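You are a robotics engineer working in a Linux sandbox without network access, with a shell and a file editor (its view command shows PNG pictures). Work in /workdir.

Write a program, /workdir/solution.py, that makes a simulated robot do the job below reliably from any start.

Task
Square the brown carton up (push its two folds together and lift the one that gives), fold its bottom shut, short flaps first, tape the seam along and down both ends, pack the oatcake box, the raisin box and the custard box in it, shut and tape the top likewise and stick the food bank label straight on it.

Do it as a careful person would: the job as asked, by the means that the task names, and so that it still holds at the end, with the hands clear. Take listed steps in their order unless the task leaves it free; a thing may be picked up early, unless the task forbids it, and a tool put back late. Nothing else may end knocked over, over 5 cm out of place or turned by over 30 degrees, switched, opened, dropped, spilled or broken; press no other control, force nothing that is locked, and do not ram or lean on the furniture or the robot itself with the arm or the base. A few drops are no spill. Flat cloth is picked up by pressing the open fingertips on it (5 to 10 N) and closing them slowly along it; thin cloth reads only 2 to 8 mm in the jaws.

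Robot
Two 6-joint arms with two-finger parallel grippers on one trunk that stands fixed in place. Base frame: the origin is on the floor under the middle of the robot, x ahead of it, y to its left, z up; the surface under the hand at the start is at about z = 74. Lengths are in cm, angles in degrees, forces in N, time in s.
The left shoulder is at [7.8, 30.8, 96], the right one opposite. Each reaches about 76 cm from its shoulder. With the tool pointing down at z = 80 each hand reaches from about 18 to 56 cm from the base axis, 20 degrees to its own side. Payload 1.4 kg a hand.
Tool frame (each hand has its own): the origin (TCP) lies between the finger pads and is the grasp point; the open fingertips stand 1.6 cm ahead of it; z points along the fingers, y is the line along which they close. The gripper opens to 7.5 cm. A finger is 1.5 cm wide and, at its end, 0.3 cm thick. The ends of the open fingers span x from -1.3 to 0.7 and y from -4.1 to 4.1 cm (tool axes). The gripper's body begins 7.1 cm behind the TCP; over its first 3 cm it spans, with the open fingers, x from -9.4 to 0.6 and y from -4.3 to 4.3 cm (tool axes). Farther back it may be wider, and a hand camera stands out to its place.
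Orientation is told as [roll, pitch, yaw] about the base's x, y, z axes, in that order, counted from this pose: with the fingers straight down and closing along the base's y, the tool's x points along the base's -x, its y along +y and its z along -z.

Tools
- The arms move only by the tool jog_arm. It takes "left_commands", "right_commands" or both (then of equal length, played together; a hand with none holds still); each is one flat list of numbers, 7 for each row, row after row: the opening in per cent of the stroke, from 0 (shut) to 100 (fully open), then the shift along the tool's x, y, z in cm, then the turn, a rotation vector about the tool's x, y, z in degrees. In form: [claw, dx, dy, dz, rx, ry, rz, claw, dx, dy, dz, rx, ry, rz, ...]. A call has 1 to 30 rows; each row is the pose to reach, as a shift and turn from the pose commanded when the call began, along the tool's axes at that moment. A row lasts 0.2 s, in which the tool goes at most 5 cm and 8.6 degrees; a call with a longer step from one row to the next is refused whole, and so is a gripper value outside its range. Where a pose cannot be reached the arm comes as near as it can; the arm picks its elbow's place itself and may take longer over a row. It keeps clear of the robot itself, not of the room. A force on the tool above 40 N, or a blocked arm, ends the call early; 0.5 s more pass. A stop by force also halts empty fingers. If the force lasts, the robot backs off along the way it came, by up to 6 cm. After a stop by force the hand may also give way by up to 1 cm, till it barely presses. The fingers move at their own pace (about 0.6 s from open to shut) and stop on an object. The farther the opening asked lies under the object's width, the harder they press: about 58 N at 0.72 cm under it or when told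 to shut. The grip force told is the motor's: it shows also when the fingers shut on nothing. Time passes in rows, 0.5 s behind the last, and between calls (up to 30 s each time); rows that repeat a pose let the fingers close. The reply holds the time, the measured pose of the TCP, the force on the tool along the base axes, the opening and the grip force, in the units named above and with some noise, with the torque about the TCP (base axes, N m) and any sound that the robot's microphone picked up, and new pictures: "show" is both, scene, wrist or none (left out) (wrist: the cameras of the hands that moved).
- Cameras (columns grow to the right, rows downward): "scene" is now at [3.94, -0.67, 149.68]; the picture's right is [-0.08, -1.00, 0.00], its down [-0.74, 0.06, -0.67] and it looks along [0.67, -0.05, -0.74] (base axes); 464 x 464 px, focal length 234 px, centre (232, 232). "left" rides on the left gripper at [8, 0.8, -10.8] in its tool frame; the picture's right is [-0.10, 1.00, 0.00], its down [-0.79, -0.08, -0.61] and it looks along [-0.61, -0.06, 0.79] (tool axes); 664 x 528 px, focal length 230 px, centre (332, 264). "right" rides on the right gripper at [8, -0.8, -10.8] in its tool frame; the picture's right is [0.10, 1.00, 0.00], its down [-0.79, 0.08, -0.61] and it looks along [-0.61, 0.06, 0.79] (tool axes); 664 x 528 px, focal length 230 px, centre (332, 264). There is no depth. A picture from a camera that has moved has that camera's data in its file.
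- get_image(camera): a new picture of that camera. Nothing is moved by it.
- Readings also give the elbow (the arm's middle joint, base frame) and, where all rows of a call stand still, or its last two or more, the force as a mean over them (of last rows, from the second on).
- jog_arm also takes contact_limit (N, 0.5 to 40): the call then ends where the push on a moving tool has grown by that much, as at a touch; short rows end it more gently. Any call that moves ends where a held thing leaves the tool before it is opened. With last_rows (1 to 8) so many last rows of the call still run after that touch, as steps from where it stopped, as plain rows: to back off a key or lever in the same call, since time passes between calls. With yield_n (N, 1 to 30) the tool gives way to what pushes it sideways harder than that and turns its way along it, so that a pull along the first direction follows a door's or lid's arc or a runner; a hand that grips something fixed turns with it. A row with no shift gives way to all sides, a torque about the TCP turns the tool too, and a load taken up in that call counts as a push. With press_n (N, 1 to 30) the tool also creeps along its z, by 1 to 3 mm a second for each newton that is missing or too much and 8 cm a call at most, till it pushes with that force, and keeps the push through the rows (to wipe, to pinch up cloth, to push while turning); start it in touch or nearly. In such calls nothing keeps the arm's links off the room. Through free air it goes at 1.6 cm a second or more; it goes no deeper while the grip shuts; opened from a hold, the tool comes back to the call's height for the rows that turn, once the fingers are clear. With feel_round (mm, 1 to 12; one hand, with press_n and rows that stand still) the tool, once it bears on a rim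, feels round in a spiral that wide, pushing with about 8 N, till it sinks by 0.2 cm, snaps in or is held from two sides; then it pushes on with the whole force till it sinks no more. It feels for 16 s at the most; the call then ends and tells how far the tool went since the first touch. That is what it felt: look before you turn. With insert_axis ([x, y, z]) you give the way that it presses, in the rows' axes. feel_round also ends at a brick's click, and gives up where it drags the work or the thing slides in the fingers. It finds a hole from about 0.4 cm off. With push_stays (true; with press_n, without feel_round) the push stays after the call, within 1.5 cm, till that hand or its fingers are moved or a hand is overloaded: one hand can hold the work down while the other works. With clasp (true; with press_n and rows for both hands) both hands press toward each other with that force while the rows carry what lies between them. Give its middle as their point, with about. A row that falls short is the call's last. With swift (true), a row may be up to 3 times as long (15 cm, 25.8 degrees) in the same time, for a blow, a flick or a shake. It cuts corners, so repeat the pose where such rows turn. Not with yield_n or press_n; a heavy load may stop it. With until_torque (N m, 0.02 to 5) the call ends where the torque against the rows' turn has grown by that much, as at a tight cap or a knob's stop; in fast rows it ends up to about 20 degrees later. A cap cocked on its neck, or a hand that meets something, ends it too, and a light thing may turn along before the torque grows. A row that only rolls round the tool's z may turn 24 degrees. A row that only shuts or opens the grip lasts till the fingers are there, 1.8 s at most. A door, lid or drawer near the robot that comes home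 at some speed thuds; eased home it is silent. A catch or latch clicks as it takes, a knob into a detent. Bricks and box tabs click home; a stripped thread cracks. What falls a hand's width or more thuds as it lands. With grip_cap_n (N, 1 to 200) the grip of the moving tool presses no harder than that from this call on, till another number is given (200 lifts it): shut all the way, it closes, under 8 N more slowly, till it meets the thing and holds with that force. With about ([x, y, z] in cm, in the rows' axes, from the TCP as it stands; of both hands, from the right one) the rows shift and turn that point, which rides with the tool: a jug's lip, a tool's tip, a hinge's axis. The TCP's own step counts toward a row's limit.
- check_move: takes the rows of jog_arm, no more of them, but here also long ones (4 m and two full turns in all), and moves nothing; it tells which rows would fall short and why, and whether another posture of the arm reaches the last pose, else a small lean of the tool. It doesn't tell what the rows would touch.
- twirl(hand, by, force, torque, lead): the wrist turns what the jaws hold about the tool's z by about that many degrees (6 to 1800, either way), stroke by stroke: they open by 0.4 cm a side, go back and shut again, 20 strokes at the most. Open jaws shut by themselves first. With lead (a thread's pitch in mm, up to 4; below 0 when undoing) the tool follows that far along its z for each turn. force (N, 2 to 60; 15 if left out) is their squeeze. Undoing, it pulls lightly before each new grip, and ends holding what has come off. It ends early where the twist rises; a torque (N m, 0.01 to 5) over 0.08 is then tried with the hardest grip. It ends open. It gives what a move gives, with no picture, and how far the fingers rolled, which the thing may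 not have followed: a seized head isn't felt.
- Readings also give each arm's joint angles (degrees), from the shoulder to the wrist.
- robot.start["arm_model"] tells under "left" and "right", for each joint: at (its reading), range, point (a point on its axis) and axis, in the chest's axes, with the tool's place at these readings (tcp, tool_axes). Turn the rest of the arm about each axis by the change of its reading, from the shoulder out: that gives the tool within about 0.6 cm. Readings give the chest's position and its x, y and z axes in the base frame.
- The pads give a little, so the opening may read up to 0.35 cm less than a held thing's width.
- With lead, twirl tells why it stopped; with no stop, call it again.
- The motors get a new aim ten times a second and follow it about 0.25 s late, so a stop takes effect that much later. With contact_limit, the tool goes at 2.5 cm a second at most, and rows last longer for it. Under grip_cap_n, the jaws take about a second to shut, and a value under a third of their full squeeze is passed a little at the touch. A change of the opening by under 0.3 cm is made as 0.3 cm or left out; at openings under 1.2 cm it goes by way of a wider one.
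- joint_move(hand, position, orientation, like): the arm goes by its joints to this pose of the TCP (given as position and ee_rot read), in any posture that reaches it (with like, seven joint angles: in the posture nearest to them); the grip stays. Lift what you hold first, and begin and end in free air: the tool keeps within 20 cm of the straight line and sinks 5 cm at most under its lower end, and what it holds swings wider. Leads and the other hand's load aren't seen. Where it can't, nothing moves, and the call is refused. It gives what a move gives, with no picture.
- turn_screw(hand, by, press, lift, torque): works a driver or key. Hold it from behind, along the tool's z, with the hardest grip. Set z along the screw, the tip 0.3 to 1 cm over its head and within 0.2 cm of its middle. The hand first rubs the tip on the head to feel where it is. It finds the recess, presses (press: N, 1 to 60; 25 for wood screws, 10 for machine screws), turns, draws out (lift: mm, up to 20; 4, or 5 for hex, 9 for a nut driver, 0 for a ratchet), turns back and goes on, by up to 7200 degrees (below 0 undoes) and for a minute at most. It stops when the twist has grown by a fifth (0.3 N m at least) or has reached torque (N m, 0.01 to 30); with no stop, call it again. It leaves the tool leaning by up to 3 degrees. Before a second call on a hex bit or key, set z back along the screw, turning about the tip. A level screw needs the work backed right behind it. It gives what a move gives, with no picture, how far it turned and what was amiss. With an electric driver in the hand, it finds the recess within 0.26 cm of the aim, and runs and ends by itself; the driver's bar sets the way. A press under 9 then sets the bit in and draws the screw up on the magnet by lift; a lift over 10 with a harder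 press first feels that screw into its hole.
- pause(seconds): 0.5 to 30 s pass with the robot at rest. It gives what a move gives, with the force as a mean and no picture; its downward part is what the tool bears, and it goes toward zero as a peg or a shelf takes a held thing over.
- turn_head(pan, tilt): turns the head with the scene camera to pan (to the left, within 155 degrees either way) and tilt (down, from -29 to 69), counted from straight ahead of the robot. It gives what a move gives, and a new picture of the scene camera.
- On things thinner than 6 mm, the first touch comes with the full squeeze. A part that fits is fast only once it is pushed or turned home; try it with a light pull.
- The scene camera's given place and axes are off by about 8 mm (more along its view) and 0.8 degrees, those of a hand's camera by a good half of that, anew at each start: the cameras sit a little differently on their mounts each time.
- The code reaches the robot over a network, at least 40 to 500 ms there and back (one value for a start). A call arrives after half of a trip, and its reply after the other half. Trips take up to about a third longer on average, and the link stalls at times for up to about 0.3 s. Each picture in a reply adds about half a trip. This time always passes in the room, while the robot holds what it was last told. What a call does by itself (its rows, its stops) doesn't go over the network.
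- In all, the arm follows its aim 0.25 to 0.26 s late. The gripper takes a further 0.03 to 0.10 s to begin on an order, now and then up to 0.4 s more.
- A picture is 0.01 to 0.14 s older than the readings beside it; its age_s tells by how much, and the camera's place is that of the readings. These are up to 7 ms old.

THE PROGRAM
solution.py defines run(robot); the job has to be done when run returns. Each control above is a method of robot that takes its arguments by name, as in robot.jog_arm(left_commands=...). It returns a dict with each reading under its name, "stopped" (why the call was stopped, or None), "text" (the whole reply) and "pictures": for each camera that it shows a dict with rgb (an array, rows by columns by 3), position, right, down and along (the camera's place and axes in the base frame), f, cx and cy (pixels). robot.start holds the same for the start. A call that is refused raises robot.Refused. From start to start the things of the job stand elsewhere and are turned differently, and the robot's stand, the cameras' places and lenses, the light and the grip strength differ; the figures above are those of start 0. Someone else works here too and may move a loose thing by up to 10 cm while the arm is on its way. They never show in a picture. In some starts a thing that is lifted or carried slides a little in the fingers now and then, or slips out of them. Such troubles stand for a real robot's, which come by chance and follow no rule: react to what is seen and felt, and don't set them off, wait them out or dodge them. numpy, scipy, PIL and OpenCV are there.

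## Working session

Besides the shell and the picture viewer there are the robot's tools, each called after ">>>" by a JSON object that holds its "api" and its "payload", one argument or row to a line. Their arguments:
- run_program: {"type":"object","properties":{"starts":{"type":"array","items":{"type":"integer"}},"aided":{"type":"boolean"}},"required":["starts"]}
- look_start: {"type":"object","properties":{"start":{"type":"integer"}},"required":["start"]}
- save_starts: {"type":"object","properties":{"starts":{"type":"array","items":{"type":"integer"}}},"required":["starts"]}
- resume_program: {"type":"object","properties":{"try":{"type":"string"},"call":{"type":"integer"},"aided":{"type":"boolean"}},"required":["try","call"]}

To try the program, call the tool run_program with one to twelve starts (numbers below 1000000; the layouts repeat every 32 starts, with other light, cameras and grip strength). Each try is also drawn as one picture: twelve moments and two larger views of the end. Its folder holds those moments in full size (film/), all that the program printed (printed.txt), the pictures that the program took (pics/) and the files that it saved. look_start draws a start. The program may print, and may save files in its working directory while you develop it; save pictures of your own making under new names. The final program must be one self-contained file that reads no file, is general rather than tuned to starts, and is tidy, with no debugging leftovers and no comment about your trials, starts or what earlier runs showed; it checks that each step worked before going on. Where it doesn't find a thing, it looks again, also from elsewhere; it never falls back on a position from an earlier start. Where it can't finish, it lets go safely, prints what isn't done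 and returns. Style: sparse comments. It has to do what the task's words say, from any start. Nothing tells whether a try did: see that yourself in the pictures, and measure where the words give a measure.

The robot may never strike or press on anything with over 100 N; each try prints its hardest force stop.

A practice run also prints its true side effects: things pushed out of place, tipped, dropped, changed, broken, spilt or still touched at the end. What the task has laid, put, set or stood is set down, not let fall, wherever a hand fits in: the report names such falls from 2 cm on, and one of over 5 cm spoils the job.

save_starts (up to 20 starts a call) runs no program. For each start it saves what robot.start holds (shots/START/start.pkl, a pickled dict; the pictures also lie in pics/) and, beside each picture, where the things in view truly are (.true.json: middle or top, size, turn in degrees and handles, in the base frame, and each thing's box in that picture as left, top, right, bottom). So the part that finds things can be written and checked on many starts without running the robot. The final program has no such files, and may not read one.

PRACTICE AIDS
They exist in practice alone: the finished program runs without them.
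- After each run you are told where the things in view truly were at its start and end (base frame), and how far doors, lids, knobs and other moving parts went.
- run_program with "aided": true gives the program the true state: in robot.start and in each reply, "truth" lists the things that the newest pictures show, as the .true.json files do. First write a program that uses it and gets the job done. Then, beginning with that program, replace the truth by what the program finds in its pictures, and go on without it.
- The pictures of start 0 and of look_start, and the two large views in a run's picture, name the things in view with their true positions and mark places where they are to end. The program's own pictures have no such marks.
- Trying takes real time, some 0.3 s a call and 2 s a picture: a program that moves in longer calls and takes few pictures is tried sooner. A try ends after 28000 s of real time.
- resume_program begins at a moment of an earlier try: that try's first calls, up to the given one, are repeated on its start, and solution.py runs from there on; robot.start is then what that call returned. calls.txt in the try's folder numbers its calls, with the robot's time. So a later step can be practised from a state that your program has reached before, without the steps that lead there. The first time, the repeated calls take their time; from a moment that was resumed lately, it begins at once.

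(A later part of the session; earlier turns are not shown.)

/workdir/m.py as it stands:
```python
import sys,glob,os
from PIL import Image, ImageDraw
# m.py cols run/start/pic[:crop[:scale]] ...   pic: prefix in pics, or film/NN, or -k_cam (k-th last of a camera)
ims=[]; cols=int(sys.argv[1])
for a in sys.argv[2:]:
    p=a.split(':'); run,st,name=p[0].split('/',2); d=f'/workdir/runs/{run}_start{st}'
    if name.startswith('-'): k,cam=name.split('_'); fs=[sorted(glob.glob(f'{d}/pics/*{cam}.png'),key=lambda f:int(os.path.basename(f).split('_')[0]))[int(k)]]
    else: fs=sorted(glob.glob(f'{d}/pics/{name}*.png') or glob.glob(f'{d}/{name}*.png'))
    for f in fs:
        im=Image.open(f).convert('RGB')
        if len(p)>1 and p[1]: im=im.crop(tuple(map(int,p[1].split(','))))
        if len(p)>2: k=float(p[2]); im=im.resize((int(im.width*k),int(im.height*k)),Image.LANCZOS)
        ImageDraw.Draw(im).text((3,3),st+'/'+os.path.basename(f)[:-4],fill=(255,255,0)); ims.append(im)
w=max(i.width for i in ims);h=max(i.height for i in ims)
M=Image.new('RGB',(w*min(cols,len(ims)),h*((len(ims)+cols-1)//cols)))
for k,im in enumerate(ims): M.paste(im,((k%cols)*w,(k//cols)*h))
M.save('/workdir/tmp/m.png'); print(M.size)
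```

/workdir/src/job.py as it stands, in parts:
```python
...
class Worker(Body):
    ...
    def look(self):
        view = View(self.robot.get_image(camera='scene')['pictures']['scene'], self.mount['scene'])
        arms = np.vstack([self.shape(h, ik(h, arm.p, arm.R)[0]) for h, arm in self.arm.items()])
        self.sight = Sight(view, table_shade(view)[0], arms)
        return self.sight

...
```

>>> {"api": "run_program", "payload": {
  "starts": [3075,3076,3079,3081,3083,3085,3086,3087,3088,3089,3091,3095]
}}

```text
start 3075: the program ran to its end; ended at 1426 s after 805 calls; force stops 0; side effects: none; picture: runs/173_start3075/film.png
truly, at the start (base frame, cm): brown carton middle [47.0, -7.5, 74.2], turned -90.0 degrees; oatcake box middle [34.4, 17.0, 76.0], turned 64.0 degrees; brown carton inside top [42.5, -7.5, 81.8], turned -90.0 degrees; raisin box middle [47.7, 17.2, 75.8], turned 84.0 degrees; custard box middle [58.7, 15.9, 76.1], turned -134.0 degrees; food bank label middle [69.0, 5.0, 81.5], turned -90.0 degrees; brown carton left bottom flap middle [38.5, -4.0, 74.8], turned to 0.0 degrees (shut 90.0, open 0.0); brown carton front bottom flap middle [38.1, -7.5, 74.2], turned to 0.0 degrees (shut 90.0, open 0.0); brown carton back bottom flap middle [38.1, -22.5, 75.1], turned to 0.0 degrees (shut 90.0, open 0.0); brown carton left wall middle [47.0, -4.0, 74.8], turned to 2.0 degrees (shut 90.0, open 0.0); brown carton back wall middle [47.0, -22.5, 75.1], turned to 178.0 degrees (shut 90.0, open 0.0); brown carton left top flap middle [55.5, -4.0, 74.8], turned to 0.0 degrees (shut 90.0, open 0.0); brown carton front top flap middle [55.9, -7.5, 74.2], turned to 0.0 degrees (shut 90.0, open 0.0); brown carton back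 top flap middle [55.9, -22.5, 75.1], turned to 0.0 degrees (shut 90.0, open 0.0); label feeder middle [71.6, 5.0, 77.7], turned -90.0 degrees
truly, at the end (base frame, cm): brown carton middle [47.2, -0.2, 79.2], turned -86.0 degrees; food bank label middle [69.0, 5.0, 81.5], turned -90.0 degrees
truly, parts that move: brown carton left bottom flap turns from 90 (shut) to 0 (open) degrees: 0 at the start, 0 to 155.4 on the way, 89.7 at the end; brown carton front bottom flap turns from 90 (shut) to 0 (open) degrees: 0 at the start, -4 to 90.4 on the way, 90 at the end; brown carton back bottom flap turns from 90 (shut) to 0 (open) degrees: 0 at the start, -2.2 to 90.4 on the way, 90 at the end; brown carton left wall turns from 90 (shut) to 0 (open) degrees: 2 at the start, 2 to 135 on the way, 87.8 at the end; brown carton back wall turns from 90 (shut) to 0 (open) degrees: 178 at the start, 45 to 178 on the way, 92.2 at the end; brown carton left top flap turns from 90 (shut) to 0 (open) degrees: 0 at the start, 0 to 97 on the way, 89.7 at the end; brown carton front top flap turns from 90 (shut) to 0 (open) degrees: 0 at the start, -1.5 to 90.3 on the way, 90 at the end; brown carton back top flap turns from 90 (shut) to 0 (open) degrees: 0 at the start, -3.6 to 90.3 on the way, 89.5 at the end
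clear_table: a finger came down on the custard box
stick_label: the label is not in the hand
stick_label: the label is not in the hand
stick_label: the label is not in the hand
stick_label: the label is not in the hand
stick_label: the label is not in the hand
stick_label: the label is not in the hand
stick_label: the label is not in the hand
stick_label: the label is not in the hand
Stopped: the label is not in the hand. Not done: stick the label on, press the label down, put the tape gun back.

start 3076: the program ran to its end; ended at 1212 s after 727 calls; force stops 1, the hardest at 40 N; side effects: none; picture: runs/173_start3076/film.png
truly, at the start (base frame, cm): brown carton middle [41.4, -18.0, 74.2], turned -84.0 degrees; oatcake box middle [39.7, 10.4, 76.0], turned -120.0 degrees; brown carton inside top [36.9, -18.4, 81.8], turned -84.0 degrees; raisin box middle [51.1, 4.8, 75.8], turned 99.0 degrees; custard box middle [63.1, 7.4, 76.1], turned -34.0 degrees; food bank label middle [70.2, -11.2, 81.5], turned -64.0 degrees; brown carton front bottom flap middle [32.5, -18.9, 74.2], turned to 0.0 degrees (shut 90.0, open 0.0); brown carton left bottom flap middle [32.6, -15.3, 74.8], turned to 0.0 degrees (shut 90.0, open 0.0); brown carton left wall middle [41.0, -14.5, 74.8], turned to 2.0 degrees (shut 90.0, open 0.0); brown carton back bottom flap middle [34.0, -33.8, 75.1], turned to 0.0 degrees (shut 90.0, open 0.0); brown carton back wall middle [42.8, -32.9, 75.1], turned to 178.0 degrees (shut 90.0, open 0.0); brown carton left top flap middle [49.5, -13.7, 74.8], turned to 0.0 degrees (shut 90.0, open 0.0); brown carton front top flap middle [50.2, -17.1, 74.2], turned to 0.0 degrees (shut 90.0, open 0.0); brown carton back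 top flap middle [51.6, -32.1, 75.1], turned to 0.0 degrees (shut 90.0, open 0.0)
truly, at the end (base frame, cm): brown carton middle [47.2, -0.7, 79.2], turned -90.0 degrees; food bank label middle [42.7, -0.5, 84.5], turned 1.0 degrees
truly, parts that move: brown carton front bottom flap turns from 90 (shut) to 0 (open) degrees: 0 at the start, -1.2 to 90.5 on the way, 90 at the end; brown carton left bottom flap turns from 90 (shut) to 0 (open) degrees: 0 at the start, 0 to 165 on the way, 89.7 at the end; brown carton left wall turns from 90 (shut) to 0 (open) degrees: 2 at the start, 2 to 135 on the way, 87.5 at the end; brown carton back bottom flap turns from 90 (shut) to 0 (open) degrees: 0 at the start, -4.3 to 90.5 on the way, 90 at the end; brown carton back wall turns from 90 (shut) to 0 (open) degrees: 178 at the start, 45 to 178 on the way, 92.5 at the end; brown carton left top flap turns from 90 (shut) to 0 (open) degrees: 0 at the start, 0 to 96.8 on the way, 90 at the end; brown carton front top flap turns from 90 (shut) to 0 (open) degrees: 0 at the start, -0.7 to 90.3 on the way, 90.3 at the end; brown carton back top flap turns from 90 (shut) to 0 (open) degrees: 0 at the start, -2.9 to 90.3 on the way, 90.2 at the end
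tape_end: an arm was stopped
The carton is packed, taped and labelled.

start 3079: the program ran to its end; ended at 1265 s after 704 calls; force stops 0; side effects: none; picture: runs/173_start3079/film.png
truly, at the start (base frame, cm): brown carton middle [43.9, -6.9, 74.2], turned -69.0 degrees; oatcake box middle [40.3, 14.2, 76.0], turned -96.0 degrees; brown carton inside top [39.8, -8.5, 81.8], turned -69.0 degrees; raisin box middle [49.7, 12.5, 75.8], turned -80.0 degrees; custard box middle [57.1, 25.8, 76.1], turned -90.0 degrees; food bank label middle [71.8, 12.7, 81.5], turned -94.0 degrees; brown carton left bottom flap middle [34.7, -6.6, 74.8], turned to 0.0 degrees (shut 90.0, open 0.0); brown carton front bottom flap middle [35.6, -10.0, 74.2], turned to 0.0 degrees (shut 90.0, open 0.0); brown carton left wall middle [42.7, -3.6, 74.8], turned to 2.0 degrees (shut 90.0, open 0.0); brown carton back bottom flap middle [40.9, -24.1, 75.1], turned to 0.0 degrees (shut 90.0, open 0.0); brown carton left top flap middle [50.6, -0.6, 74.8], turned to 0.0 degrees (shut 90.0, open 0.0); brown carton back wall middle [49.2, -20.9, 75.1], turned to 178.0 degrees (shut 90.0, open 0.0); brown carton front top flap middle [52.2, -3.8, 74.2], turned to 0.0 degrees (shut 90.0, open 0.0); brown carton back top flap middle [57.5, -17.8, 75.1], turned to 0.0 degrees (shut 90.0, open 0.0); label feeder middle [74.4, 12.5, 77.7], turned -94.0 degrees
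truly, at the end (base frame, cm): food bank label middle [46.0, 0.8, 84.6], turned -177.0 degrees
truly, parts that move: brown carton left bottom flap turns from 90 (shut) to 0 (open) degrees: 0 at the start, 0 to 159.2 on the way, 89.7 at the end; brown carton front bottom flap turns from 90 (shut) to 0 (open) degrees: 0 at the start, -2.3 to 90.5 on the way, 90 at the end; brown carton left wall turns from 90 (shut) to 0 (open) degrees: 2 at the start, 2 to 135 on the way, 87.4 at the end; brown carton back bottom flap turns from 90 (shut) to 0 (open) degrees: 0 at the start, -9.2 to 90.5 on the way, 90 at the end; brown carton left top flap turns from 90 (shut) to 0 (open) degrees: 0 at the start, 0 to 96.8 on the way, 89.7 at the end; brown carton back wall turns from 90 (shut) to 0 (open) degrees: 178 at the start, 45 to 178 on the way, 92.6 at the end; brown carton front top flap turns from 90 (shut) to 0 (open) degrees: 0 at the start, -1 to 90.3 on the way, 88.6 at the end; brown carton back top flap turns from 90 (shut) to 0 (open) degrees: 0 at the start, -8.6 to 90.3 on the way, 90 at the end
clear_table: the custard box has moved
The carton is packed, taped and labelled.

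start 3081: the program ran to its end; ended at 1453 s after 815 calls; force stops 0; side effects: none; picture: runs/173_start3081/film.png
truly, at the start (base frame, cm): brown carton middle [45.9, -16.8, 74.2], turned -54.0 degrees; oatcake box middle [30.3, 14.3, 76.0], turned -58.0 degrees; brown carton inside top [42.3, -19.4, 81.8], turned -54.0 degrees; raisin box middle [44.6, 18.2, 75.8], turned -12.0 degrees; custard box middle [52.9, 5.4, 76.1], turned 50.0 degrees; food bank label middle [66.7, 3.3, 81.5], turned -73.0 degrees; brown carton left bottom flap middle [37.0, -19.0, 74.8], turned to 0.0 degrees (shut 90.0, open 0.0); brown carton front bottom flap middle [38.8, -22.0, 74.2], turned to 0.0 degrees (shut 90.0, open 0.0); brown carton left wall middle [43.9, -13.9, 74.8], turned to 2.0 degrees (shut 90.0, open 0.0); brown carton left top flap middle [50.7, -8.9, 74.8], turned to 0.0 degrees (shut 90.0, open 0.0); brown carton back bottom flap middle [47.6, -34.1, 75.1], turned to 0.0 degrees (shut 90.0, open 0.0); brown carton front top flap middle [53.1, -11.5, 74.2], turned to 0.0 degrees (shut 90.0, open 0.0); brown carton back wall middle [54.8, -28.9, 75.1], turned to 178.0 degrees (shut 90.0, open 0.0); brown carton back top flap middle [62.0, -23.6, 75.1], turned to 0.0 degrees (shut 90.0, open 0.0); red tape gun middle [52.9, -52.0, 76.9], turned 24.0 degrees; label feeder middle [69.2, 4.1, 77.7], turned -73.0 degrees
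truly, at the end (base frame, cm): brown carton middle [46.0, -0.6, 79.2], turned -83.0 degrees; food bank label middle [41.6, -1.4, 84.5], turned 5.0 degrees
truly, parts that move: brown carton left bottom flap turns from 90 (shut) to 0 (open) degrees: 0 at the start, 0 to 161.6 on the way, 89.7 at the end; brown carton front bottom flap turns from 90 (shut) to 0 (open) degrees: 0 at the start, -3.4 to 90.7 on the way, 90 at the end; brown carton left wall turns from 90 (shut) to 0 (open) degrees: 2 at the start, 2 to 135 on the way, 90.6 at the end; brown carton left top flap turns from 90 (shut) to 0 (open) degrees: 0 at the start, 0 to 96.8 on the way, 89.9 at the end; brown carton back bottom flap turns from 90 (shut) to 0 (open) degrees: 0 at the start, -7.8 to 90.6 on the way, 90 at the end; brown carton front top flap turns from 90 (shut) to 0 (open) degrees: 0 at the start, -2.7 to 90.3 on the way, 90.1 at the end; brown carton back wall turns from 90 (shut) to 0 (open) degrees: 178 at the start, 45 to 178 on the way, 89.4 at the end; brown carton back top flap turns from 90 (shut) to 0 (open) degrees: 0 at the start, -8 to 90.3 on the way, 90.2 at the end
clear_table: the oatcake box has moved
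tape_end: an arm was stopped
tape_end: an arm was stopped on its way
tape_end: an arm was stopped
The carton is packed, taped and labelled.

start 3083: the program ran to its end; ended at 1275 s after 718 calls; force stops 0; side effects: none; picture: runs/173_start3083/film.png
truly, at the start (base frame, cm): brown carton middle [45.6, -14.8, 74.2], turned -91.0 degrees; oatcake box middle [36.1, 19.6, 76.0], turned -100.0 degrees; brown carton inside top [41.1, -14.7, 81.8], turned -91.0 degrees; raisin box middle [49.0, 6.6, 75.8], turned 25.0 degrees; custard box middle [47.8, 21.0, 76.1], turned -47.0 degrees; food bank label middle [70.5, 0.0, 81.5], turned -110.0 degrees; brown carton left bottom flap middle [37.1, -11.1, 74.8], turned to 0.0 degrees (shut 90.0, open 0.0); brown carton front bottom flap middle [36.7, -14.6, 74.2], turned to 0.0 degrees (shut 90.0, open 0.0); brown carton left wall middle [45.6, -11.3, 74.8], turned to 2.0 degrees (shut 90.0, open 0.0); brown carton back bottom flap middle [36.4, -29.6, 75.1], turned to 0.0 degrees (shut 90.0, open 0.0); brown carton back wall middle [45.3, -29.8, 75.1], turned to 178.0 degrees (shut 90.0, open 0.0); brown carton left top flap middle [54.1, -11.4, 74.8], turned to 0.0 degrees (shut 90.0, open 0.0); brown carton front top flap middle [54.4, -14.9, 74.2], turned to 0.0 degrees (shut 90.0, open 0.0); brown carton back top flap middle [54.2, -29.9, 75.1], turned to 0.0 degrees (shut 90.0, open 0.0)
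truly, at the end (base frame, cm): food bank label middle [42.0, -1.4, 84.5], turned -175.0 degrees; red tape gun middle [48.5, -52.1, 76.9], turned 9.0 degrees
truly, parts that move: brown carton left bottom flap turns from 90 (shut) to 0 (open) degrees: 0 at the start, 0 to 161.4 on the way, 89.7 at the end; brown carton front bottom flap turns from 90 (shut) to 0 (open) degrees: 0 at the start, -0.6 to 90.5 on the way, 90 at the end; brown carton left wall turns from 90 (shut) to 0 (open) degrees: 2 at the start, 2 to 135 on the way, 87.7 at the end; brown carton back bottom flap turns from 90 (shut) to 0 (open) degrees: 0 at the start, -4.5 to 90.5 on the way, 90 at the end; brown carton back wall turns from 90 (shut) to 0 (open) degrees: 178 at the start, 45 to 178 on the way, 92.3 at the end; brown carton left top flap turns from 90 (shut) to 0 (open) degrees: 0 at the start, 0 to 96.9 on the way, 89.8 at the end; brown carton front top flap turns from 90 (shut) to 0 (open) degrees: 0 at the start, -1.5 to 90.3 on the way, 90.1 at the end; brown carton back top flap turns from 90 (shut) to 0 (open) degrees: 0 at the start, -3 to 90.3 on the way, 89.8 at the end
The carton is packed, taped and labelled.

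start 3085: the program ran to its end; ended at 1333 s after 769 calls; force stops 3, the hardest at 40 N; side effects: none; picture: runs/173_start3085/film.png
truly, at the start (base frame, cm): brown carton middle [42.0, -17.5, 74.2], turned -90.0 degrees; oatcake box middle [28.8, 11.6, 76.0], turned -104.0 degrees; brown carton inside top [37.5, -17.5, 81.8], turned -90.0 degrees; raisin box middle [41.0, 5.0, 75.8], turned -94.0 degrees; custard box middle [51.6, 9.0, 76.1], turned 53.0 degrees; food bank label middle [64.0, -5.0, 81.5], turned -90.0 degrees; brown carton left bottom flap middle [33.5, -14.0, 74.8], turned to 0.0 degrees (shut 90.0, open 0.0); brown carton front bottom flap middle [33.1, -17.5, 74.2], turned to 0.0 degrees (shut 90.0, open 0.0); brown carton left wall middle [42.0, -14.0, 74.8], turned to 2.0 degrees (shut 90.0, open 0.0); brown carton back bottom flap middle [33.1, -32.5, 75.1], turned to 0.0 degrees (shut 90.0, open 0.0); brown carton back wall middle [42.0, -32.5, 75.1], turned to 178.0 degrees (shut 90.0, open 0.0); brown carton left top flap middle [50.5, -14.0, 74.8], turned to 0.0 degrees (shut 90.0, open 0.0); brown carton front top flap middle [50.9, -17.5, 74.2], turned to 0.0 degrees (shut 90.0, open 0.0); brown carton back top flap middle [50.9, -32.5, 75.1], turned to 0.0 degrees (shut 90.0, open 0.0)
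truly, at the end (base frame, cm): brown carton middle [46.6, -0.2, 79.2], turned -85.0 degrees; food bank label middle [41.7, 0.1, 84.5], turned -174.0 degrees; red tape gun middle [48.2, -54.5, 76.9], turned 11.0 degrees
truly, parts that move: brown carton left bottom flap turns from 90 (shut) to 0 (open) degrees: 0 at the start, 0 to 161.3 on the way, 89.7 at the end; brown carton front bottom flap turns from 90 (shut) to 0 (open) degrees: 0 at the start, -2.4 to 90.6 on the way, 90 at the end; brown carton left wall turns from 90 (shut) to 0 (open) degrees: 2 at the start, 2 to 135 on the way, 90.4 at the end; brown carton back bottom flap turns from 90 (shut) to 0 (open) degrees: 0 at the start, -6.2 to 90.6 on the way, 90 at the end; brown carton back wall turns from 90 (shut) to 0 (open) degrees: 178 at the start, 45 to 178 on the way, 89.6 at the end; brown carton left top flap turns from 90 (shut) to 0 (open) degrees: 0 at the start, 0 to 96.7 on the way, 90 at the end; brown carton front top flap turns from 90 (shut) to 0 (open) degrees: 0 at the start, -0.8 to 90.3 on the way, 90.3 at the end; brown carton back top flap turns from 90 (shut) to 0 (open) degrees: 0 at the start, -2.5 to 90.3 on the way, 90.2 at the end
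clear_table: the oatcake box has moved
clear_table: an arm was stopped
setting down: an arm was stopped
setting down: an arm was stopped
setting down: an arm was stopped
tape_end: an arm was stopped
The carton is packed, taped and labelled.

start 3086: the program ran to its end; ended at 1868 s after 901 calls; force stops 0; side effects: none; picture: runs/173_start3086/film.png
truly, at the start (base frame, cm): brown carton middle [42.0, -17.5, 74.2], turned -90.0 degrees; oatcake box middle [29.5, 14.3, 76.0], turned -99.0 degrees; brown carton inside top [37.5, -17.5, 81.8], turned -90.0 degrees; raisin box middle [29.3, 1.9, 75.8], turned -4.0 degrees; custard box middle [58.5, 7.7, 76.1], turned 157.0 degrees; food bank label middle [64.0, -5.0, 81.5], turned -90.0 degrees; brown carton front bottom flap middle [33.1, -17.5, 74.2], turned to 0.0 degrees (shut 90.0, open 0.0); brown carton left bottom flap middle [33.5, -14.0, 74.8], turned to 0.0 degrees (shut 90.0, open 0.0); brown carton left wall middle [42.0, -14.0, 74.8], turned to 2.0 degrees (shut 90.0, open 0.0); brown carton back bottom flap middle [33.1, -32.5, 75.1], turned to 0.0 degrees (shut 90.0, open 0.0); brown carton back wall middle [42.0, -32.5, 75.1], turned to 178.0 degrees (shut 90.0, open 0.0); brown carton left top flap middle [50.5, -14.0, 74.8], turned to 0.0 degrees (shut 90.0, open 0.0); brown carton front top flap middle [50.9, -17.5, 74.2], turned to 0.0 degrees (shut 90.0, open 0.0); brown carton back top flap middle [50.9, -32.5, 75.1], turned to 0.0 degrees (shut 90.0, open 0.0); label feeder middle [66.6, -5.0, 77.7], turned -90.0 degrees; red tape gun middle [48.4, -54.6, 76.9], turned 10.0 degrees
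truly, at the end (base frame, cm): brown carton middle [46.3, -1.1, 79.2], turned -90.0 degrees; food bank label middle [41.7, -1.1, 84.6], turned -2.0 degrees; red tape gun middle [47.7, -56.1, 76.9], turned 21.0 degrees
truly, parts that move: brown carton front bottom flap turns from 90 (shut) to 0 (open) degrees: 0 at the start, -3.1 to 90.5 on the way, 90 at the end; brown carton left bottom flap turns from 90 (shut) to 0 (open) degrees: 0 at the start, -3.7 to 162.8 on the way, 89.6 at the end; brown carton left wall turns from 90 (shut) to 0 (open) degrees: 2 at the start, 2 to 135 on the way, 87.4 at the end; brown carton back bottom flap turns from 90 (shut) to 0 (open) degrees: 0 at the start, -9.4 to 90.5 on the way, 90 at the end; brown carton back wall turns from 90 (shut) to 0 (open) degrees: 178 at the start, 45 to 178 on the way, 92.6 at the end; brown carton left top flap turns from 90 (shut) to 0 (open) degrees: 0 at the start, -2.6 to 97.1 on the way, 89.7 at the end; brown carton front top flap turns from 90 (shut) to 0 (open) degrees: 0 at the start, -0.6 to 90.3 on the way, 89.9 at the end; brown carton back top flap turns from 90 (shut) to 0 (open) degrees: 0 at the start, -10.8 to 90.3 on the way, 89.2 at the end
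square_up: the fold did not come up
tape_end: the carton does not come into place
stick_label: the carton has moved
stick_label: the label is not in the hand
The carton is packed, taped and labelled.

start 3087: the program ran to its end; ended at 1270 s after 722 calls; force stops 0; side effects: none; picture: runs/173_start3087/film.png
truly, at the start (base frame, cm): brown carton middle [48.8, -5.4, 74.2], turned -80.0 degrees; oatcake box middle [42.2, 23.3, 76.0], turned 94.0 degrees; brown carton inside top [44.4, -6.2, 81.8], turned -80.0 degrees; raisin box middle [56.1, 13.5, 75.8], turned -126.0 degrees; custard box middle [60.1, 26.1, 76.1], turned -169.0 degrees; food bank label middle [76.7, 13.3, 81.5], turned -120.0 degrees; brown carton left bottom flap middle [39.8, -3.4, 74.8], turned to 0.0 degrees (shut 90.0, open 0.0); brown carton front bottom flap middle [40.0, -6.9, 74.2], turned to 0.0 degrees (shut 90.0, open 0.0); brown carton left wall middle [48.2, -1.9, 74.8], turned to 2.0 degrees (shut 90.0, open 0.0); brown carton back bottom flap middle [42.7, -21.7, 75.1], turned to 0.0 degrees (shut 90.0, open 0.0); brown carton back wall middle [51.4, -20.1, 75.1], turned to 178.0 degrees (shut 90.0, open 0.0); brown carton left top flap middle [56.5, -0.4, 74.8], turned to 0.0 degrees (shut 90.0, open 0.0); brown carton front top flap middle [57.5, -3.8, 74.2], turned to 0.0 degrees (shut 90.0, open 0.0); brown carton back top flap middle [60.1, -18.6, 75.1], turned to 0.0 degrees (shut 90.0, open 0.0)
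truly, at the end (base frame, cm): food bank label middle [44.0, -0.8, 84.5], turned 179.0 degrees
truly, parts that move: brown carton left bottom flap turns from 90 (shut) to 0 (open) degrees: 0 at the start, 0 to 158 on the way, 89.7 at the end; brown carton front bottom flap turns from 90 (shut) to 0 (open) degrees: 0 at the start, -1.5 to 90.5 on the way, 90 at the end; brown carton left wall turns from 90 (shut) to 0 (open) degrees: 2 at the start, 2 to 135 on the way, 88.4 at the end; brown carton back bottom flap turns from 90 (shut) to 0 (open) degrees: 0 at the start, -2.4 to 90.5 on the way, 90 at the end; brown carton back wall turns from 90 (shut) to 0 (open) degrees: 178 at the start, 45 to 178 on the way, 91.6 at the end; brown carton left top flap turns from 90 (shut) to 0 (open) degrees: 0 at the start, -1.6 to 96.7 on the way, 89.9 at the end; brown carton front top flap turns from 90 (shut) to 0 (open) degrees: 0 at the start, -0.8 to 90.3 on the way, 90.3 at the end; brown carton back top flap turns from 90 (shut) to 0 (open) degrees: 0 at the start, -1.9 to 90.3 on the way, 89.7 at the end
The carton is packed, taped and labelled.

start 3088: the program ran to its end; ended at 1342 s after 733 calls; force stops 0; side effects: none; picture: runs/173_start3088/film.png
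truly, at the start (base frame, cm): brown carton middle [52.2, -9.1, 74.2], turned -93.0 degrees; oatcake box middle [44.0, 20.0, 76.0], turned -78.0 degrees; brown carton inside top [47.7, -8.9, 81.8], turned -93.0 degrees; raisin box middle [47.1, 8.3, 75.8], turned -179.0 degrees; custard box middle [62.6, 21.2, 76.1], turned 148.0 degrees; food bank label middle [70.4, -1.5, 81.5], turned -93.0 degrees; brown carton front bottom flap middle [43.3, -8.6, 74.2], turned to 0.0 degrees (shut 90.0, open 0.0); brown carton left bottom flap middle [43.9, -5.2, 74.8], turned to 0.0 degrees (shut 90.0, open 0.0); brown carton back bottom flap middle [42.6, -23.6, 75.1], turned to 0.0 degrees (shut 90.0, open 0.0); brown carton left wall middle [52.4, -5.6, 74.8], turned to 2.0 degrees (shut 90.0, open 0.0); brown carton back wall middle [51.5, -24.0, 75.1], turned to 178.0 degrees (shut 90.0, open 0.0); brown carton left top flap middle [60.8, -6.0, 74.8], turned to 0.0 degrees (shut 90.0, open 0.0); brown carton front top flap middle [61.1, -9.5, 74.2], turned to 0.0 degrees (shut 90.0, open 0.0); brown carton back top flap middle [60.4, -24.5, 75.1], turned to 0.0 degrees (shut 90.0, open 0.0)
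truly, at the end (base frame, cm): brown carton middle [49.5, -0.5, 79.2], turned -89.0 degrees; food bank label middle [45.2, -0.7, 84.5], turned -178.0 degrees; red tape gun middle [52.4, -48.1, 76.9], turned -3.0 degrees
truly, parts that move: brown carton front bottom flap turns from 90 (shut) to 0 (open) degrees: 0 at the start, -1.7 to 90.5 on the way, 90 at the end; brown carton left bottom flap turns from 90 (shut) to 0 (open) degrees: 0 at the start, 0 to 163 on the way, 89.7 at the end; brown carton back bottom flap turns from 90 (shut) to 0 (open) degrees: 0 at the start, -8.7 to 90.5 on the way, 90 at the end; brown carton left wall turns from 90 (shut) to 0 (open) degrees: 2 at the start, 2 to 135 on the way, 87.4 at the end; brown carton back wall turns from 90 (shut) to 0 (open) degrees: 178 at the start, 45 to 178 on the way, 92.6 at the end; brown carton left top flap turns from 90 (shut) to 0 (open) degrees: 0 at the start, 0 to 96.8 on the way, 90 at the end; brown carton front top flap turns from 90 (shut) to 0 (open) degrees: 0 at the start, -1.1 to 90.4 on the way, 90.3 at the end; brown carton back top flap turns from 90 (shut) to 0 (open) degrees: 0 at the start, -5 to 90.3 on the way, 90 at the end
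The carton is packed, taped and labelled.

start 3089: the program ran to its end; ended at 1389 s after 728 calls; force stops 0; side effects: none; picture: runs/173_start3089/film.png
truly, at the start (base frame, cm): brown carton middle [32.6, -13.0, 74.2], turned -89.0 degrees; oatcake box middle [25.5, 7.2, 76.0], turned -102.0 degrees; brown carton inside top [28.1, -13.1, 81.8], turned -89.0 degrees; raisin box middle [37.7, 6.2, 75.8], turned -94.0 degrees; custard box middle [53.7, 10.7, 76.1], turned 171.0 degrees; food bank label middle [54.4, -7.9, 81.5], turned -88.0 degrees; brown carton left wall middle [32.5, -9.5, 74.8], turned to 2.0 degrees (shut 90.0, open 0.0); brown carton left bottom flap middle [24.0, -9.6, 74.8], turned to 0.0 degrees (shut 90.0, open 0.0); brown carton front bottom flap middle [23.7, -13.1, 74.2], turned to 0.0 degrees (shut 90.0, open 0.0); brown carton back wall middle [32.8, -28.0, 75.1], turned to 178.0 degrees (shut 90.0, open 0.0); brown carton back bottom flap middle [24.0, -28.1, 75.1], turned to 0.0 degrees (shut 90.0, open 0.0); brown carton left top flap middle [41.0, -9.3, 74.8], turned to 0.0 degrees (shut 90.0, open 0.0); brown carton front top flap middle [41.5, -12.8, 74.2], turned to 0.0 degrees (shut 90.0, open 0.0); brown carton back top flap middle [41.7, -27.8, 75.1], turned to 0.0 degrees (shut 90.0, open 0.0); label feeder middle [57.0, -7.8, 77.7], turned -88.0 degrees
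truly, at the end (base frame, cm): brown carton middle [45.5, -0.2, 79.2], turned -88.0 degrees; food bank label middle [40.9, -1.1, 84.5], turned 4.0 degrees; red tape gun middle [41.6, -56.6, 76.9], turned 21.0 degrees
truly, parts that move: brown carton left wall turns from 90 (shut) to 0 (open) degrees: 2 at the start, 2 to 135 on the way, 88.7 at the end; brown carton left bottom flap turns from 90 (shut) to 0 (open) degrees: 0 at the start, 0 to 161.2 on the way, 89.7 at the end; brown carton front bottom flap turns from 90 (shut) to 0 (open) degrees: 0 at the start, -1.8 to 90.7 on the way, 90 at the end; brown carton back wall turns from 90 (shut) to 0 (open) degrees: 178 at the start, 45 to 178 on the way, 91.3 at the end; brown carton back bottom flap turns from 90 (shut) to 0 (open) degrees: 0 at the start, -6.3 to 90.8 on the way, 90 at the end; brown carton left top flap turns from 90 (shut) to 0 (open) degrees: 0 at the start, 0 to 96.7 on the way, 90 at the end; brown carton front top flap turns from 90 (shut) to 0 (open) degrees: 0 at the start, -2.7 to 90.4 on the way, 90.3 at the end; brown carton back top flap turns from 90 (shut) to 0 (open) degrees: 0 at the start, -3 to 90.4 on the way, 90 at the end
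The carton is packed, taped and labelled.

start 3091: the program ran to its end; ended at 1279 s after 692 calls; force stops 0; side effects: none; picture: runs/173_start3091/film.png
truly, at the start (base frame, cm): brown carton middle [36.5, -8.1, 74.2], turned -59.0 degrees; oatcake box middle [30.3, 15.9, 76.0], turned -30.0 degrees; brown carton inside top [32.7, -10.4, 81.8], turned -59.0 degrees; raisin box middle [42.1, 22.5, 75.8], turned -84.0 degrees; custard box middle [54.0, 16.6, 76.1], turned -84.0 degrees; food bank label middle [67.9, 6.6, 81.5], turned -65.0 degrees; brown carton left bottom flap middle [27.4, -9.5, 74.8], turned to 0.0 degrees (shut 90.0, open 0.0); brown carton front bottom flap middle [28.9, -12.7, 74.2], turned to 0.0 degrees (shut 90.0, open 0.0); brown carton left wall middle [34.7, -5.1, 74.8], turned to 2.0 degrees (shut 90.0, open 0.0); brown carton back bottom flap middle [36.5, -25.6, 75.1], turned to 0.0 degrees (shut 90.0, open 0.0); brown carton left top flap middle [42.0, -0.8, 74.8], turned to 0.0 degrees (shut 90.0, open 0.0); brown carton back wall middle [44.2, -21.0, 75.1], turned to 178.0 degrees (shut 90.0, open 0.0); brown carton front top flap middle [44.1, -3.6, 74.2], turned to 0.0 degrees (shut 90.0, open 0.0); brown carton back top flap middle [51.8, -16.4, 75.1], turned to 0.0 degrees (shut 90.0, open 0.0); red tape gun middle [47.8, -44.8, 76.9], turned 30.0 degrees; label feeder middle [70.3, 7.7, 77.7], turned -65.0 degrees
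truly, at the end (base frame, cm): brown carton middle [46.8, -0.8, 79.2], turned -90.0 degrees; food bank label middle [42.2, -0.9, 84.5], turned 1.0 degrees; red tape gun middle [46.7, -44.6, 76.9], turned 28.0 degrees
truly, parts that move: brown carton left bottom flap turns from 90 (shut) to 0 (open) degrees: 0 at the start, 0 to 162.3 on the way, 89.7 at the end; brown carton front bottom flap turns from 90 (shut) to 0 (open) degrees: 0 at the start, -2.3 to 90.5 on the way, 90 at the end; brown carton left wall turns from 90 (shut) to 0 (open) degrees: 2 at the start, 2 to 135 on the way, 87.6 at the end; brown carton back bottom flap turns from 90 (shut) to 0 (open) degrees: 0 at the start, -6.4 to 90.5 on the way, 90 at the end; brown carton left top flap turns from 90 (shut) to 0 (open) degrees: 0 at the start, 0 to 96.7 on the way, 89.8 at the end; brown carton back wall turns from 90 (shut) to 0 (open) degrees: 178 at the start, 45 to 178 on the way, 92.4 at the end; brown carton front top flap turns from 90 (shut) to 0 (open) degrees: 0 at the start, -0.8 to 90.3 on the way, 90.1 at the end; brown carton back top flap turns from 90 (shut) to 0 (open) degrees: 0 at the start, -2.1 to 90.3 on the way, 89.8 at the end
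clear_table: the custard box has moved
The carton is packed, taped and labelled.

start 3095: the program ran to its end; ended at 1394 s after 769 calls; force stops 0; side effects: none; picture: runs/173_start3095/film.png
truly, at the start (base frame, cm): brown carton middle [42.5, -16.5, 74.2], turned -97.0 degrees; oatcake box middle [31.3, 14.0, 76.0], turned -79.0 degrees; brown carton inside top [38.1, -16.0, 81.8], turned -97.0 degrees; raisin box middle [41.6, 14.0, 75.8], turned 64.0 degrees; custard box middle [54.3, 5.9, 76.1], turned -113.0 degrees; food bank label middle [67.9, -2.7, 81.5], turned -98.0 degrees; brown carton front bottom flap middle [33.7, -15.5, 74.2], turned to 0.0 degrees (shut 90.0, open 0.0); brown carton left bottom flap middle [34.5, -12.1, 74.8], turned to 0.0 degrees (shut 90.0, open 0.0); brown carton back bottom flap middle [31.9, -30.4, 75.1], turned to 0.0 degrees (shut 90.0, open 0.0); brown carton left wall middle [42.9, -13.1, 74.8], turned to 2.0 degrees (shut 90.0, open 0.0); brown carton back wall middle [40.8, -31.4, 75.1], turned to 178.0 degrees (shut 90.0, open 0.0); brown carton left top flap middle [51.3, -14.0, 74.8], turned to 0.0 degrees (shut 90.0, open 0.0); brown carton front top flap middle [51.3, -17.6, 74.2], turned to 0.0 degrees (shut 90.0, open 0.0); brown carton back top flap middle [49.6, -32.5, 75.1], turned to 0.0 degrees (shut 90.0, open 0.0)
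truly, at the end (base frame, cm): brown carton middle [46.9, -0.4, 79.2], turned -88.0 degrees; food bank label middle [42.4, 0.1, 84.5], turned 180.0 degrees
truly, parts that move: brown carton front bottom flap turns from 90 (shut) to 0 (open) degrees: 0 at the start, -3.5 to 90.5 on the way, 90 at the end; brown carton left bottom flap turns from 90 (shut) to 0 (open) degrees: 0 at the start, 0 to 161.2 on the way, 89.7 at the end; brown carton back bottom flap turns from 90 (shut) to 0 (open) degrees: 0 at the start, -8.6 to 90.5 on the way, 90 at the end; brown carton left wall turns from 90 (shut) to 0 (open) degrees: 2 at the start, 2 to 135 on the way, 87.4 at the end; brown carton back wall turns from 90 (shut) to 0 (open) degrees: 178 at the start, 45 to 178 on the way, 92.6 at the end; brown carton left top flap turns from 90 (shut) to 0 (open) degrees: 0 at the start, 0 to 96.7 on the way, 89.8 at the end; brown carton front top flap turns from 90 (shut) to 0 (open) degrees: 0 at the start, -3.1 to 90.3 on the way, 90.1 at the end; brown carton back top flap turns from 90 (shut) to 0 (open) degrees: 0 at the start, -6.1 to 90.4 on the way, 90 at the end
The carton is packed, taped and labelled.
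```

```bash
cd /workdir; tail -130 runs/173_start3075/calls.txt | sed 's/ s / /; s/jog_arm/j/; s/get_image/IMG/' | tr '\n' ';'; ls runs/173_start3075/pics/*.png | awk -F/ '{print $4}' | sort -n | tail -36 | tr '\n' ' '; grep -n "def label_aim" -A8 src/poses.py; grep -n "def label_again" -B22 -A16 src/eyes.py; python3 m.py 3 173/3075/-1_scene:150,110,310,250:3 173/3075/-1_left:200,150,500,420:1.6 173/3075/-1_right:200,150,500,420:1.6
```

```text
676 1211.5 j;677 1212.4 j;678 1213.9 j;679 1215.3 j;680 1217.2 j;681 1219.7 j;682 1224.3 j;683 1225.2 j;684 1226.1 j;685 1226.3 IMG;686 1228.5 j;687 1231.6 j;688 1231.8 IMG;689 1236.6 j;690 1236.8 IMG;691 1237.9 j;692 1238.8 j;693 1239.6 j;694 1240.5 j;695 1242.0 j;696 1243.2 j;697 1245.1 j;698 1247.6 j;699 1251.9 j;700 1252.8 j;701 1253.7 j;702 1254.6 j;703 1254.8 IMG;704 1257.0 j;705 1260.1 j;706 1260.2 IMG;707 1265.1 j;708 1265.3 IMG;709 1266.3 j;710 1267.7 j;711 1269.0 j;712 1270.9 j;713 1273.4 j;714 1277.8 j;715 1278.7 j;716 1279.5 j;717 1279.7 IMG;718 1281.9 j;719 1285.0 j;720 1285.2 IMG;721 1290.2 j;722 1290.3 IMG;723 1291.4 j;724 1292.2 j;725 1293.1 j;726 1294.0 j;727 1295.5 j;728 1296.8 j;729 1298.7 j;730 1301.2 j;731 1305.5 j;732 1306.4 j;733 1307.3 j;734 1307.5 IMG;735 1309.7 j;736 1312.8 j;737 1312.9 IMG;738 1318.0 j;739 1318.1 IMG;740 1319.1 j;741 1320.0 j;742 1321.0 j;743 1321.8 j;744 1323.3 j;745 1324.7 j;746 1326.6 j;747 1329.1 j;748 1333.4 j;749 1334.3 j;750 1335.2 j;751 1335.3 IMG;752 1337.5 j;753 1340.6 j;754 1340.8 IMG;755 1345.7 j;756 1345.8 IMG;757 1346.9 j;758 1347.7 j;759 1348.6 j;760 1349.5 j;761 1351.0 j;762 1352.9 j;763 1354.7 j;764 1357.2 j;765 1361.5 j;766 1362.4 j;767 1363.3 j;768 1364.2 j;769 1364.3 IMG;770 1366.6 j;771 1369.7 j;772 1369.9 IMG;773 1374.7 j;774 1374.9 IMG;775 1375.9 j;776 1376.8 j;777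 1377.7 j;778 1379.2 j;779 1380.7 j;780 1382.6 j;781 1385.1 j;782 1389.5 j;783 1390.3 j;784 1391.2 j;785 1392.1 j;786 1392.3 IMG;787 1394.5 j;788 1397.6 j;789 1397.8 IMG;790 1402.7 j;791 1402.9 IMG;792 1404.1 j;793 1405.0 j;794 1405.8 j;795 1407.3 j;796 1409.0 j;797 1410.9 j;798 1413.4 j;799 1417.7 j;800 1418.6 j;801 1419.4 j;802 1420.3 j;803 1420.5 IMG;804 1422.7 j;805 1425.8 j;621_scene.png 623_scene.png 632_scene.png 634_scene.png 643_scene.png 645_scene.png 652_scene.png 654_scene.png 660_right.png 672_left.png 705_right.png 707_scene.png 708_scene.png 710_left.png 722_scene.png 725_scene.png 727_left.png 740_scene.png 743_scene.png 745_left.png 754_scene.png 757_scene.png 759_left.png 771_scene.png 774_scene.png 776_left.png 788_scene.png 791_scene.png 793_left.png 806_scene.png 809_scene.png 811_left.png 823_scene.png 826_scene.png 828_left.png 840_scene.png 200:def label_aim(label, hand, depth, up, grip, tilt):
201-    return Aim(label.at(depth - 5.7, 0, 7.5 + up), label.W @ lean(0, tilt, 90 * SIDE[hand]), grip=grip)
202-
203-
204-def stick_aim(place, hand, tilt, back, up, grip=0):
205-    s = SIDE[hand]
206-    return Aim(place.at(0, s * (3.8 + back), up), place.W @ lean(-90 * s, tilt, 90 * s), grip=grip)
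207-
208-
338-        self.mask['gun'] = np.maximum(self.mask['red'], self.mask['card'])
339-        for pixels in self.patches('gun', region, 30, 9, seen)[:2]:
340-            near = cv2.dilate(paint(seen.shape, [pixels]), KERNEL) * seen
341-            mask, red = self.mask['gun'] * near, (self.mask['red'] > 0.5) & near
342-            gun = max(map(fitted, Tumbled.LIES), key=lambda gun: gun.fit)
343-            if gun.fit > 0.8:
344-                return gun
345-        return None
346-
347-    def label(self, region):
348-        """The label on its feeder."""
349-        seen = self.seen * (self.mask['card'] < 0.5)
350-        for pixels in self.patches('dark', region, 50, 0.8)[:3]:
351-            x, y, _ = self.view.onto(pixels.mean(0), TABLE + 4)
352-            starts = [(x - 2, y, a) for a in range(-60, 61, 15)]
353-            mask = self.mask['dark'] * cv2.dilate(paint(seen.shape, [pixels]), KERNEL)
354-            (x, y, yaw), fit = match(self.view, mask, feeder_parts, starts, (1, 1, 8), seen, 1)
355-            white = self.area(feeder_parts(x, y, yaw)[1])
356-            if fit > 0.6 and cv2.mean(seen, white)[0] > 0.7 and cv2.mean(mask, white * seen)[0] < 0.4:
357-                return Block((x, y, TABLE), yaw, LABEL)
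358-        return None
359-
360:    def label_again(self, label, R):
361-        """The label's place as seen from close by, set right across the fingers of a hand with the axes R."""
362-        def model(*by):
363-            return [part + R[:, :2] @ by for part in feeder_parts(*label.foot[:2], label.yaw)]
364-
365-        by, fit = match(self.view, self.mask['dark'], model, [(0, 0)], (1, 1), self.seen * (self.mask['card'] < 0.5), 1)
366-        return Block(label.foot + R[:, :2] @ by * 0.8, label.yaw, LABEL) if fit > 0.5 else None
367-
368-    def card(self, region, gun, form, guess=None):
369-        """The carton in a given form, with how well that fits; what the gun's roll covers is left out."""
370-        seen = self.seen * (1 - self.area(drum(gun, 6.2, (0, 5.8)))) if gun else self.seen
371-        patches = self.patches('card', region, 60, 0.3, seen)
372-        if not patches:
373-            return None
374-        x, y, _ = guess.foot if guess else self.view.onto(patches[0].mean(0), TABLE + form.size[2] / 2)
375-        near = self.area(Block((x, y, TABLE), 0, (46, 54, form.size[2])).corners())
376-        mask = cv2.morphologyEx(self.mask['card'] * near, cv2.MORPH_CLOSE, KERNEL)
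(1440, 432)
```

View /workdir/tmp/m.png

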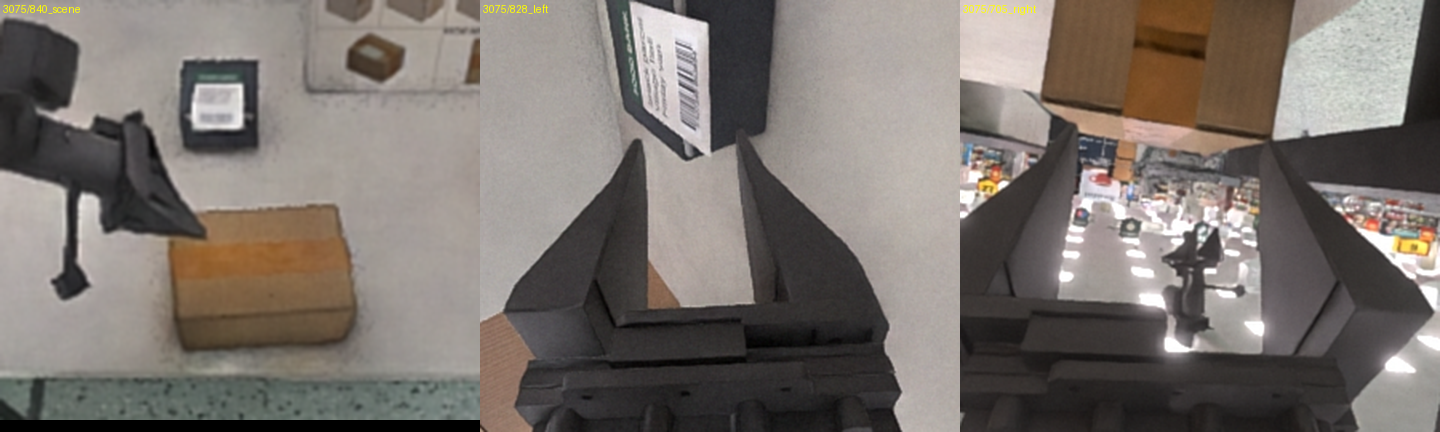

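```bash
cd /workdir && cat src/fake.py | head -70; awk '$2>1180 && $2<1213' runs/173_start3075/calls.txt | sed 's/ s / /; s/jog_arm/j/; s/get_image/IMG/' | tr '\n' ';'; cat runs/173_start3075/pics/000_left.json; ls runs/173_start3075/pics | head -12
```

```text
PTS = {'brown carton': (0, -7.7, 0), 'brown carton left wall': (11.2, 0, 0), 'brown carton right wall': (-11.2, 0, 0), 'brown carton back wall': (0, 7.7, 0)}
PIV = {f'brown carton {w} {e} flap': (u, v, s * h) for w, u, v, h in (('front', 0, -7.7, 5.1), ('back', 0, 7.7, 5.1), ('left', 11.2, 0, 4.7), ('right', -11.2, 0, 4.7)) for e, s in (('bottom', 1), ('top', -1))}
def true_carton(T):
    P = [(PTS[k], t['centre']) for k, t in T.items() if k in PTS] + [(PIV[k], t['pivot']) for k, t in T.items() if k in PIV]
    if len(P) < 4 and 'brown carton' in T and 'brown carton inside' in T:
        c, t = A(*T['brown carton']['centre']), A(*T['brown carton inside']['top']); u = A(cos(T['brown carton']['yaw']), sin(T['brown carton']['yaw']), 0)
        d = t - c; d -= u * (d @ u); best = None
        for s in (1, -1):
            R = Rot.align_vectors([u * s, d], [[1, 0, 0], [0, 7.6, 4.5]])[0].as_matrix()
            score = max(abs(R[2, 1]), abs(R[2, 2]))
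            if best is None or score > best[0]: best = score, R
        R = best[1]; return c + R[:, 1] * 7.7, R * [1, 1, -1]
    if len(P) < 3: return None
    a, b = np.array([p[0] for p in P]) * [1, 1, -1], np.array([p[1] for p in P])
    R = Rot.align_vectors(b - b.mean(0), a - a.mean(0))[0].as_matrix()
    return b.mean(0) - R @ a.mean(0), R * [1, 1, -1]
class Truth:
    def __init__(s, job): s.job, s.T, s.n = job, {t['name']: t for t in job.robot.start.get('truth', [])}, 0
    def look(s):
        r = s.job.robot.get_image(camera='scene'); s.new = {t['name']: t for t in r.get('truth', [])}; s.T.update(s.new)
        s.pic = r.get('pictures', {}).get('scene')
    def keep(s, kind, *args):
        if DRY: return
        s.n += 1
        pickle.dump(dict(pic=s.pic, kind=kind, args=plain(args), T=s.new, arms={h: (a.p, a.R, a.width) for h, a in s.job.arm.items()}), open(f'look_{s.job.last["t"]:06.1f}_{kind}.pkl', 'wb'))
    def table(s):
        s.look(); s.keep('table'); c = s.T['brown carton']
        return min(c['centre'][0] - 17, s.T['oatcake box']['centre'][0] - 6), 47
    def box(s, name): t = s.T[name]; return s.job.things.get(name) if DRY and name in s.job.things else Block((*t['centre'][:2], TABLE), t['yaw'], BOXES[name])
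    def gun(s):
        t = s.T.get('red tape gun') or dict(handles=[(44, -55)], yaw=10)
        if DRY and hasattr(s, 'g'): return s.g
        if 'gun' in s.job.things and 'red tape gun' not in s.new: return s.job.things['gun']
        return Gun((*t['handles'][0][:2], TABLE), t['yaw'] + 10)
    def label(s): t = s.T['food bank label']; return s.job.label if t['centre'][2] > 83 else Block((*t['centre'][:2], TABLE), t['yaw'] + 90, LABEL)
    def flat(s):
        if DRY and 'carton' in s.job.things: return s.job.things['carton']
        s.keep('flat'); t = s.T['brown carton']; yaw = t['yaw'] + 90
        return Block(A(*t['centre'][:2], TABLE) - rotv(Z * yaw) @ Y * 7.55, yaw, FLAT)
    def tube(s, guess):
        if DRY: return guess, 90
        s.keep('tube', guess); t = s.T['brown carton']
        return Block((*t['centre'][:2], TABLE), t['yaw'] + 90, TUBE), s.T['brown carton left wall']['now']
    def carton(s, guess, hinge, flaps):
        height = hinge + max(FLAP * cos(flaps), 0.3)
        if DRY: return carton_at(*guess.foot[:2], wrap(guess.yaw, 180), height)
        s.keep('carton', guess, hinge, flaps)
        if true_carton(s.new) is None: print('   no carton truth'); return carton_at(*guess.foot[:2], wrap(guess.yaw, 180), height)
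        c, R = true_carton(s.new)
        print('   carton', c, round(wrap(heading(R[:, 0]) - 90)), 'up', R[2, 2].round(2), flapstr(s.new))
        if abs(R[2, 2]) < 0.95: raise Trouble('carton not standing')
        return carton_at(c[0], c[1], wrap(heading(R[:, 0]) - 90, 180), height)
    def lying(s, guess):
        if DRY: return guess
        s.keep('lying', guess); c, R = true_carton(s.new)
        print('   lying', c, round(wrap(heading(R[:, 0]) - 90)), 'up', R[2, 1].round(2), flapstr(s.new))
        if abs(R[2, 1]) < 0.95: raise Trouble('carton not lying')
        return Block((*(c - X * 3.6)[:2], TABLE), wrap(heading(R[:, 0]) - 90, 180), guess.size)
    def roller(s, guess):
        s.keep('roller', guess); t = s.new.get('red tape gun')
        if DRY or not t: return guess
        arm = s.job.right; h = A(*t['handles'][0]); x = unit(A(*t['centre']) - h); y = unit(np.cross(arm.R @ GUN_GRIP.T @ Z, x))
        r = arm.R.T @ (h + 22.5 * x - 7.3 * y - arm.p); print('   roller off', arm.R @ (r - guess))
        return r
Eyes = Truth
660 1180.2 j;661 1182.5 j;662 1183.3 j;663 1185.2 j;664 1187.1 j;665 1190.0 j;666 1196.7 j;667 1197.8 j;668 1198.0 IMG;669 1203.1 j;670 1203.2 IMG;671 1203.8 IMG;672 1208.6 j;673 1208.8 IMG;674 1209.8 j;675 1210.7 j;676 1211.5 j;677 1212.4 j;{"position": [26.23, 19.68, 106.48], "right": [0.1002, 0.9949, -0.0085], "down": [0.796, -0.075, 0.6007], "along": [0.597, -0.0669, -0.7995], "f": 230.4, "cx": 332.0, "cy": 264.0, "age_s": 0.121}000_left.json
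000_left.png
000_right.json
000_right.png
000_scene.json
000_scene.png
002_scene.json
002_scene.png
003_scene.json
003_scene.png
004_scene.json
004_scene.png
```

```bash
cd /workdir && python3 mk.py until=begin
```

```text
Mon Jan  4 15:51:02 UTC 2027
undefined: set()
```

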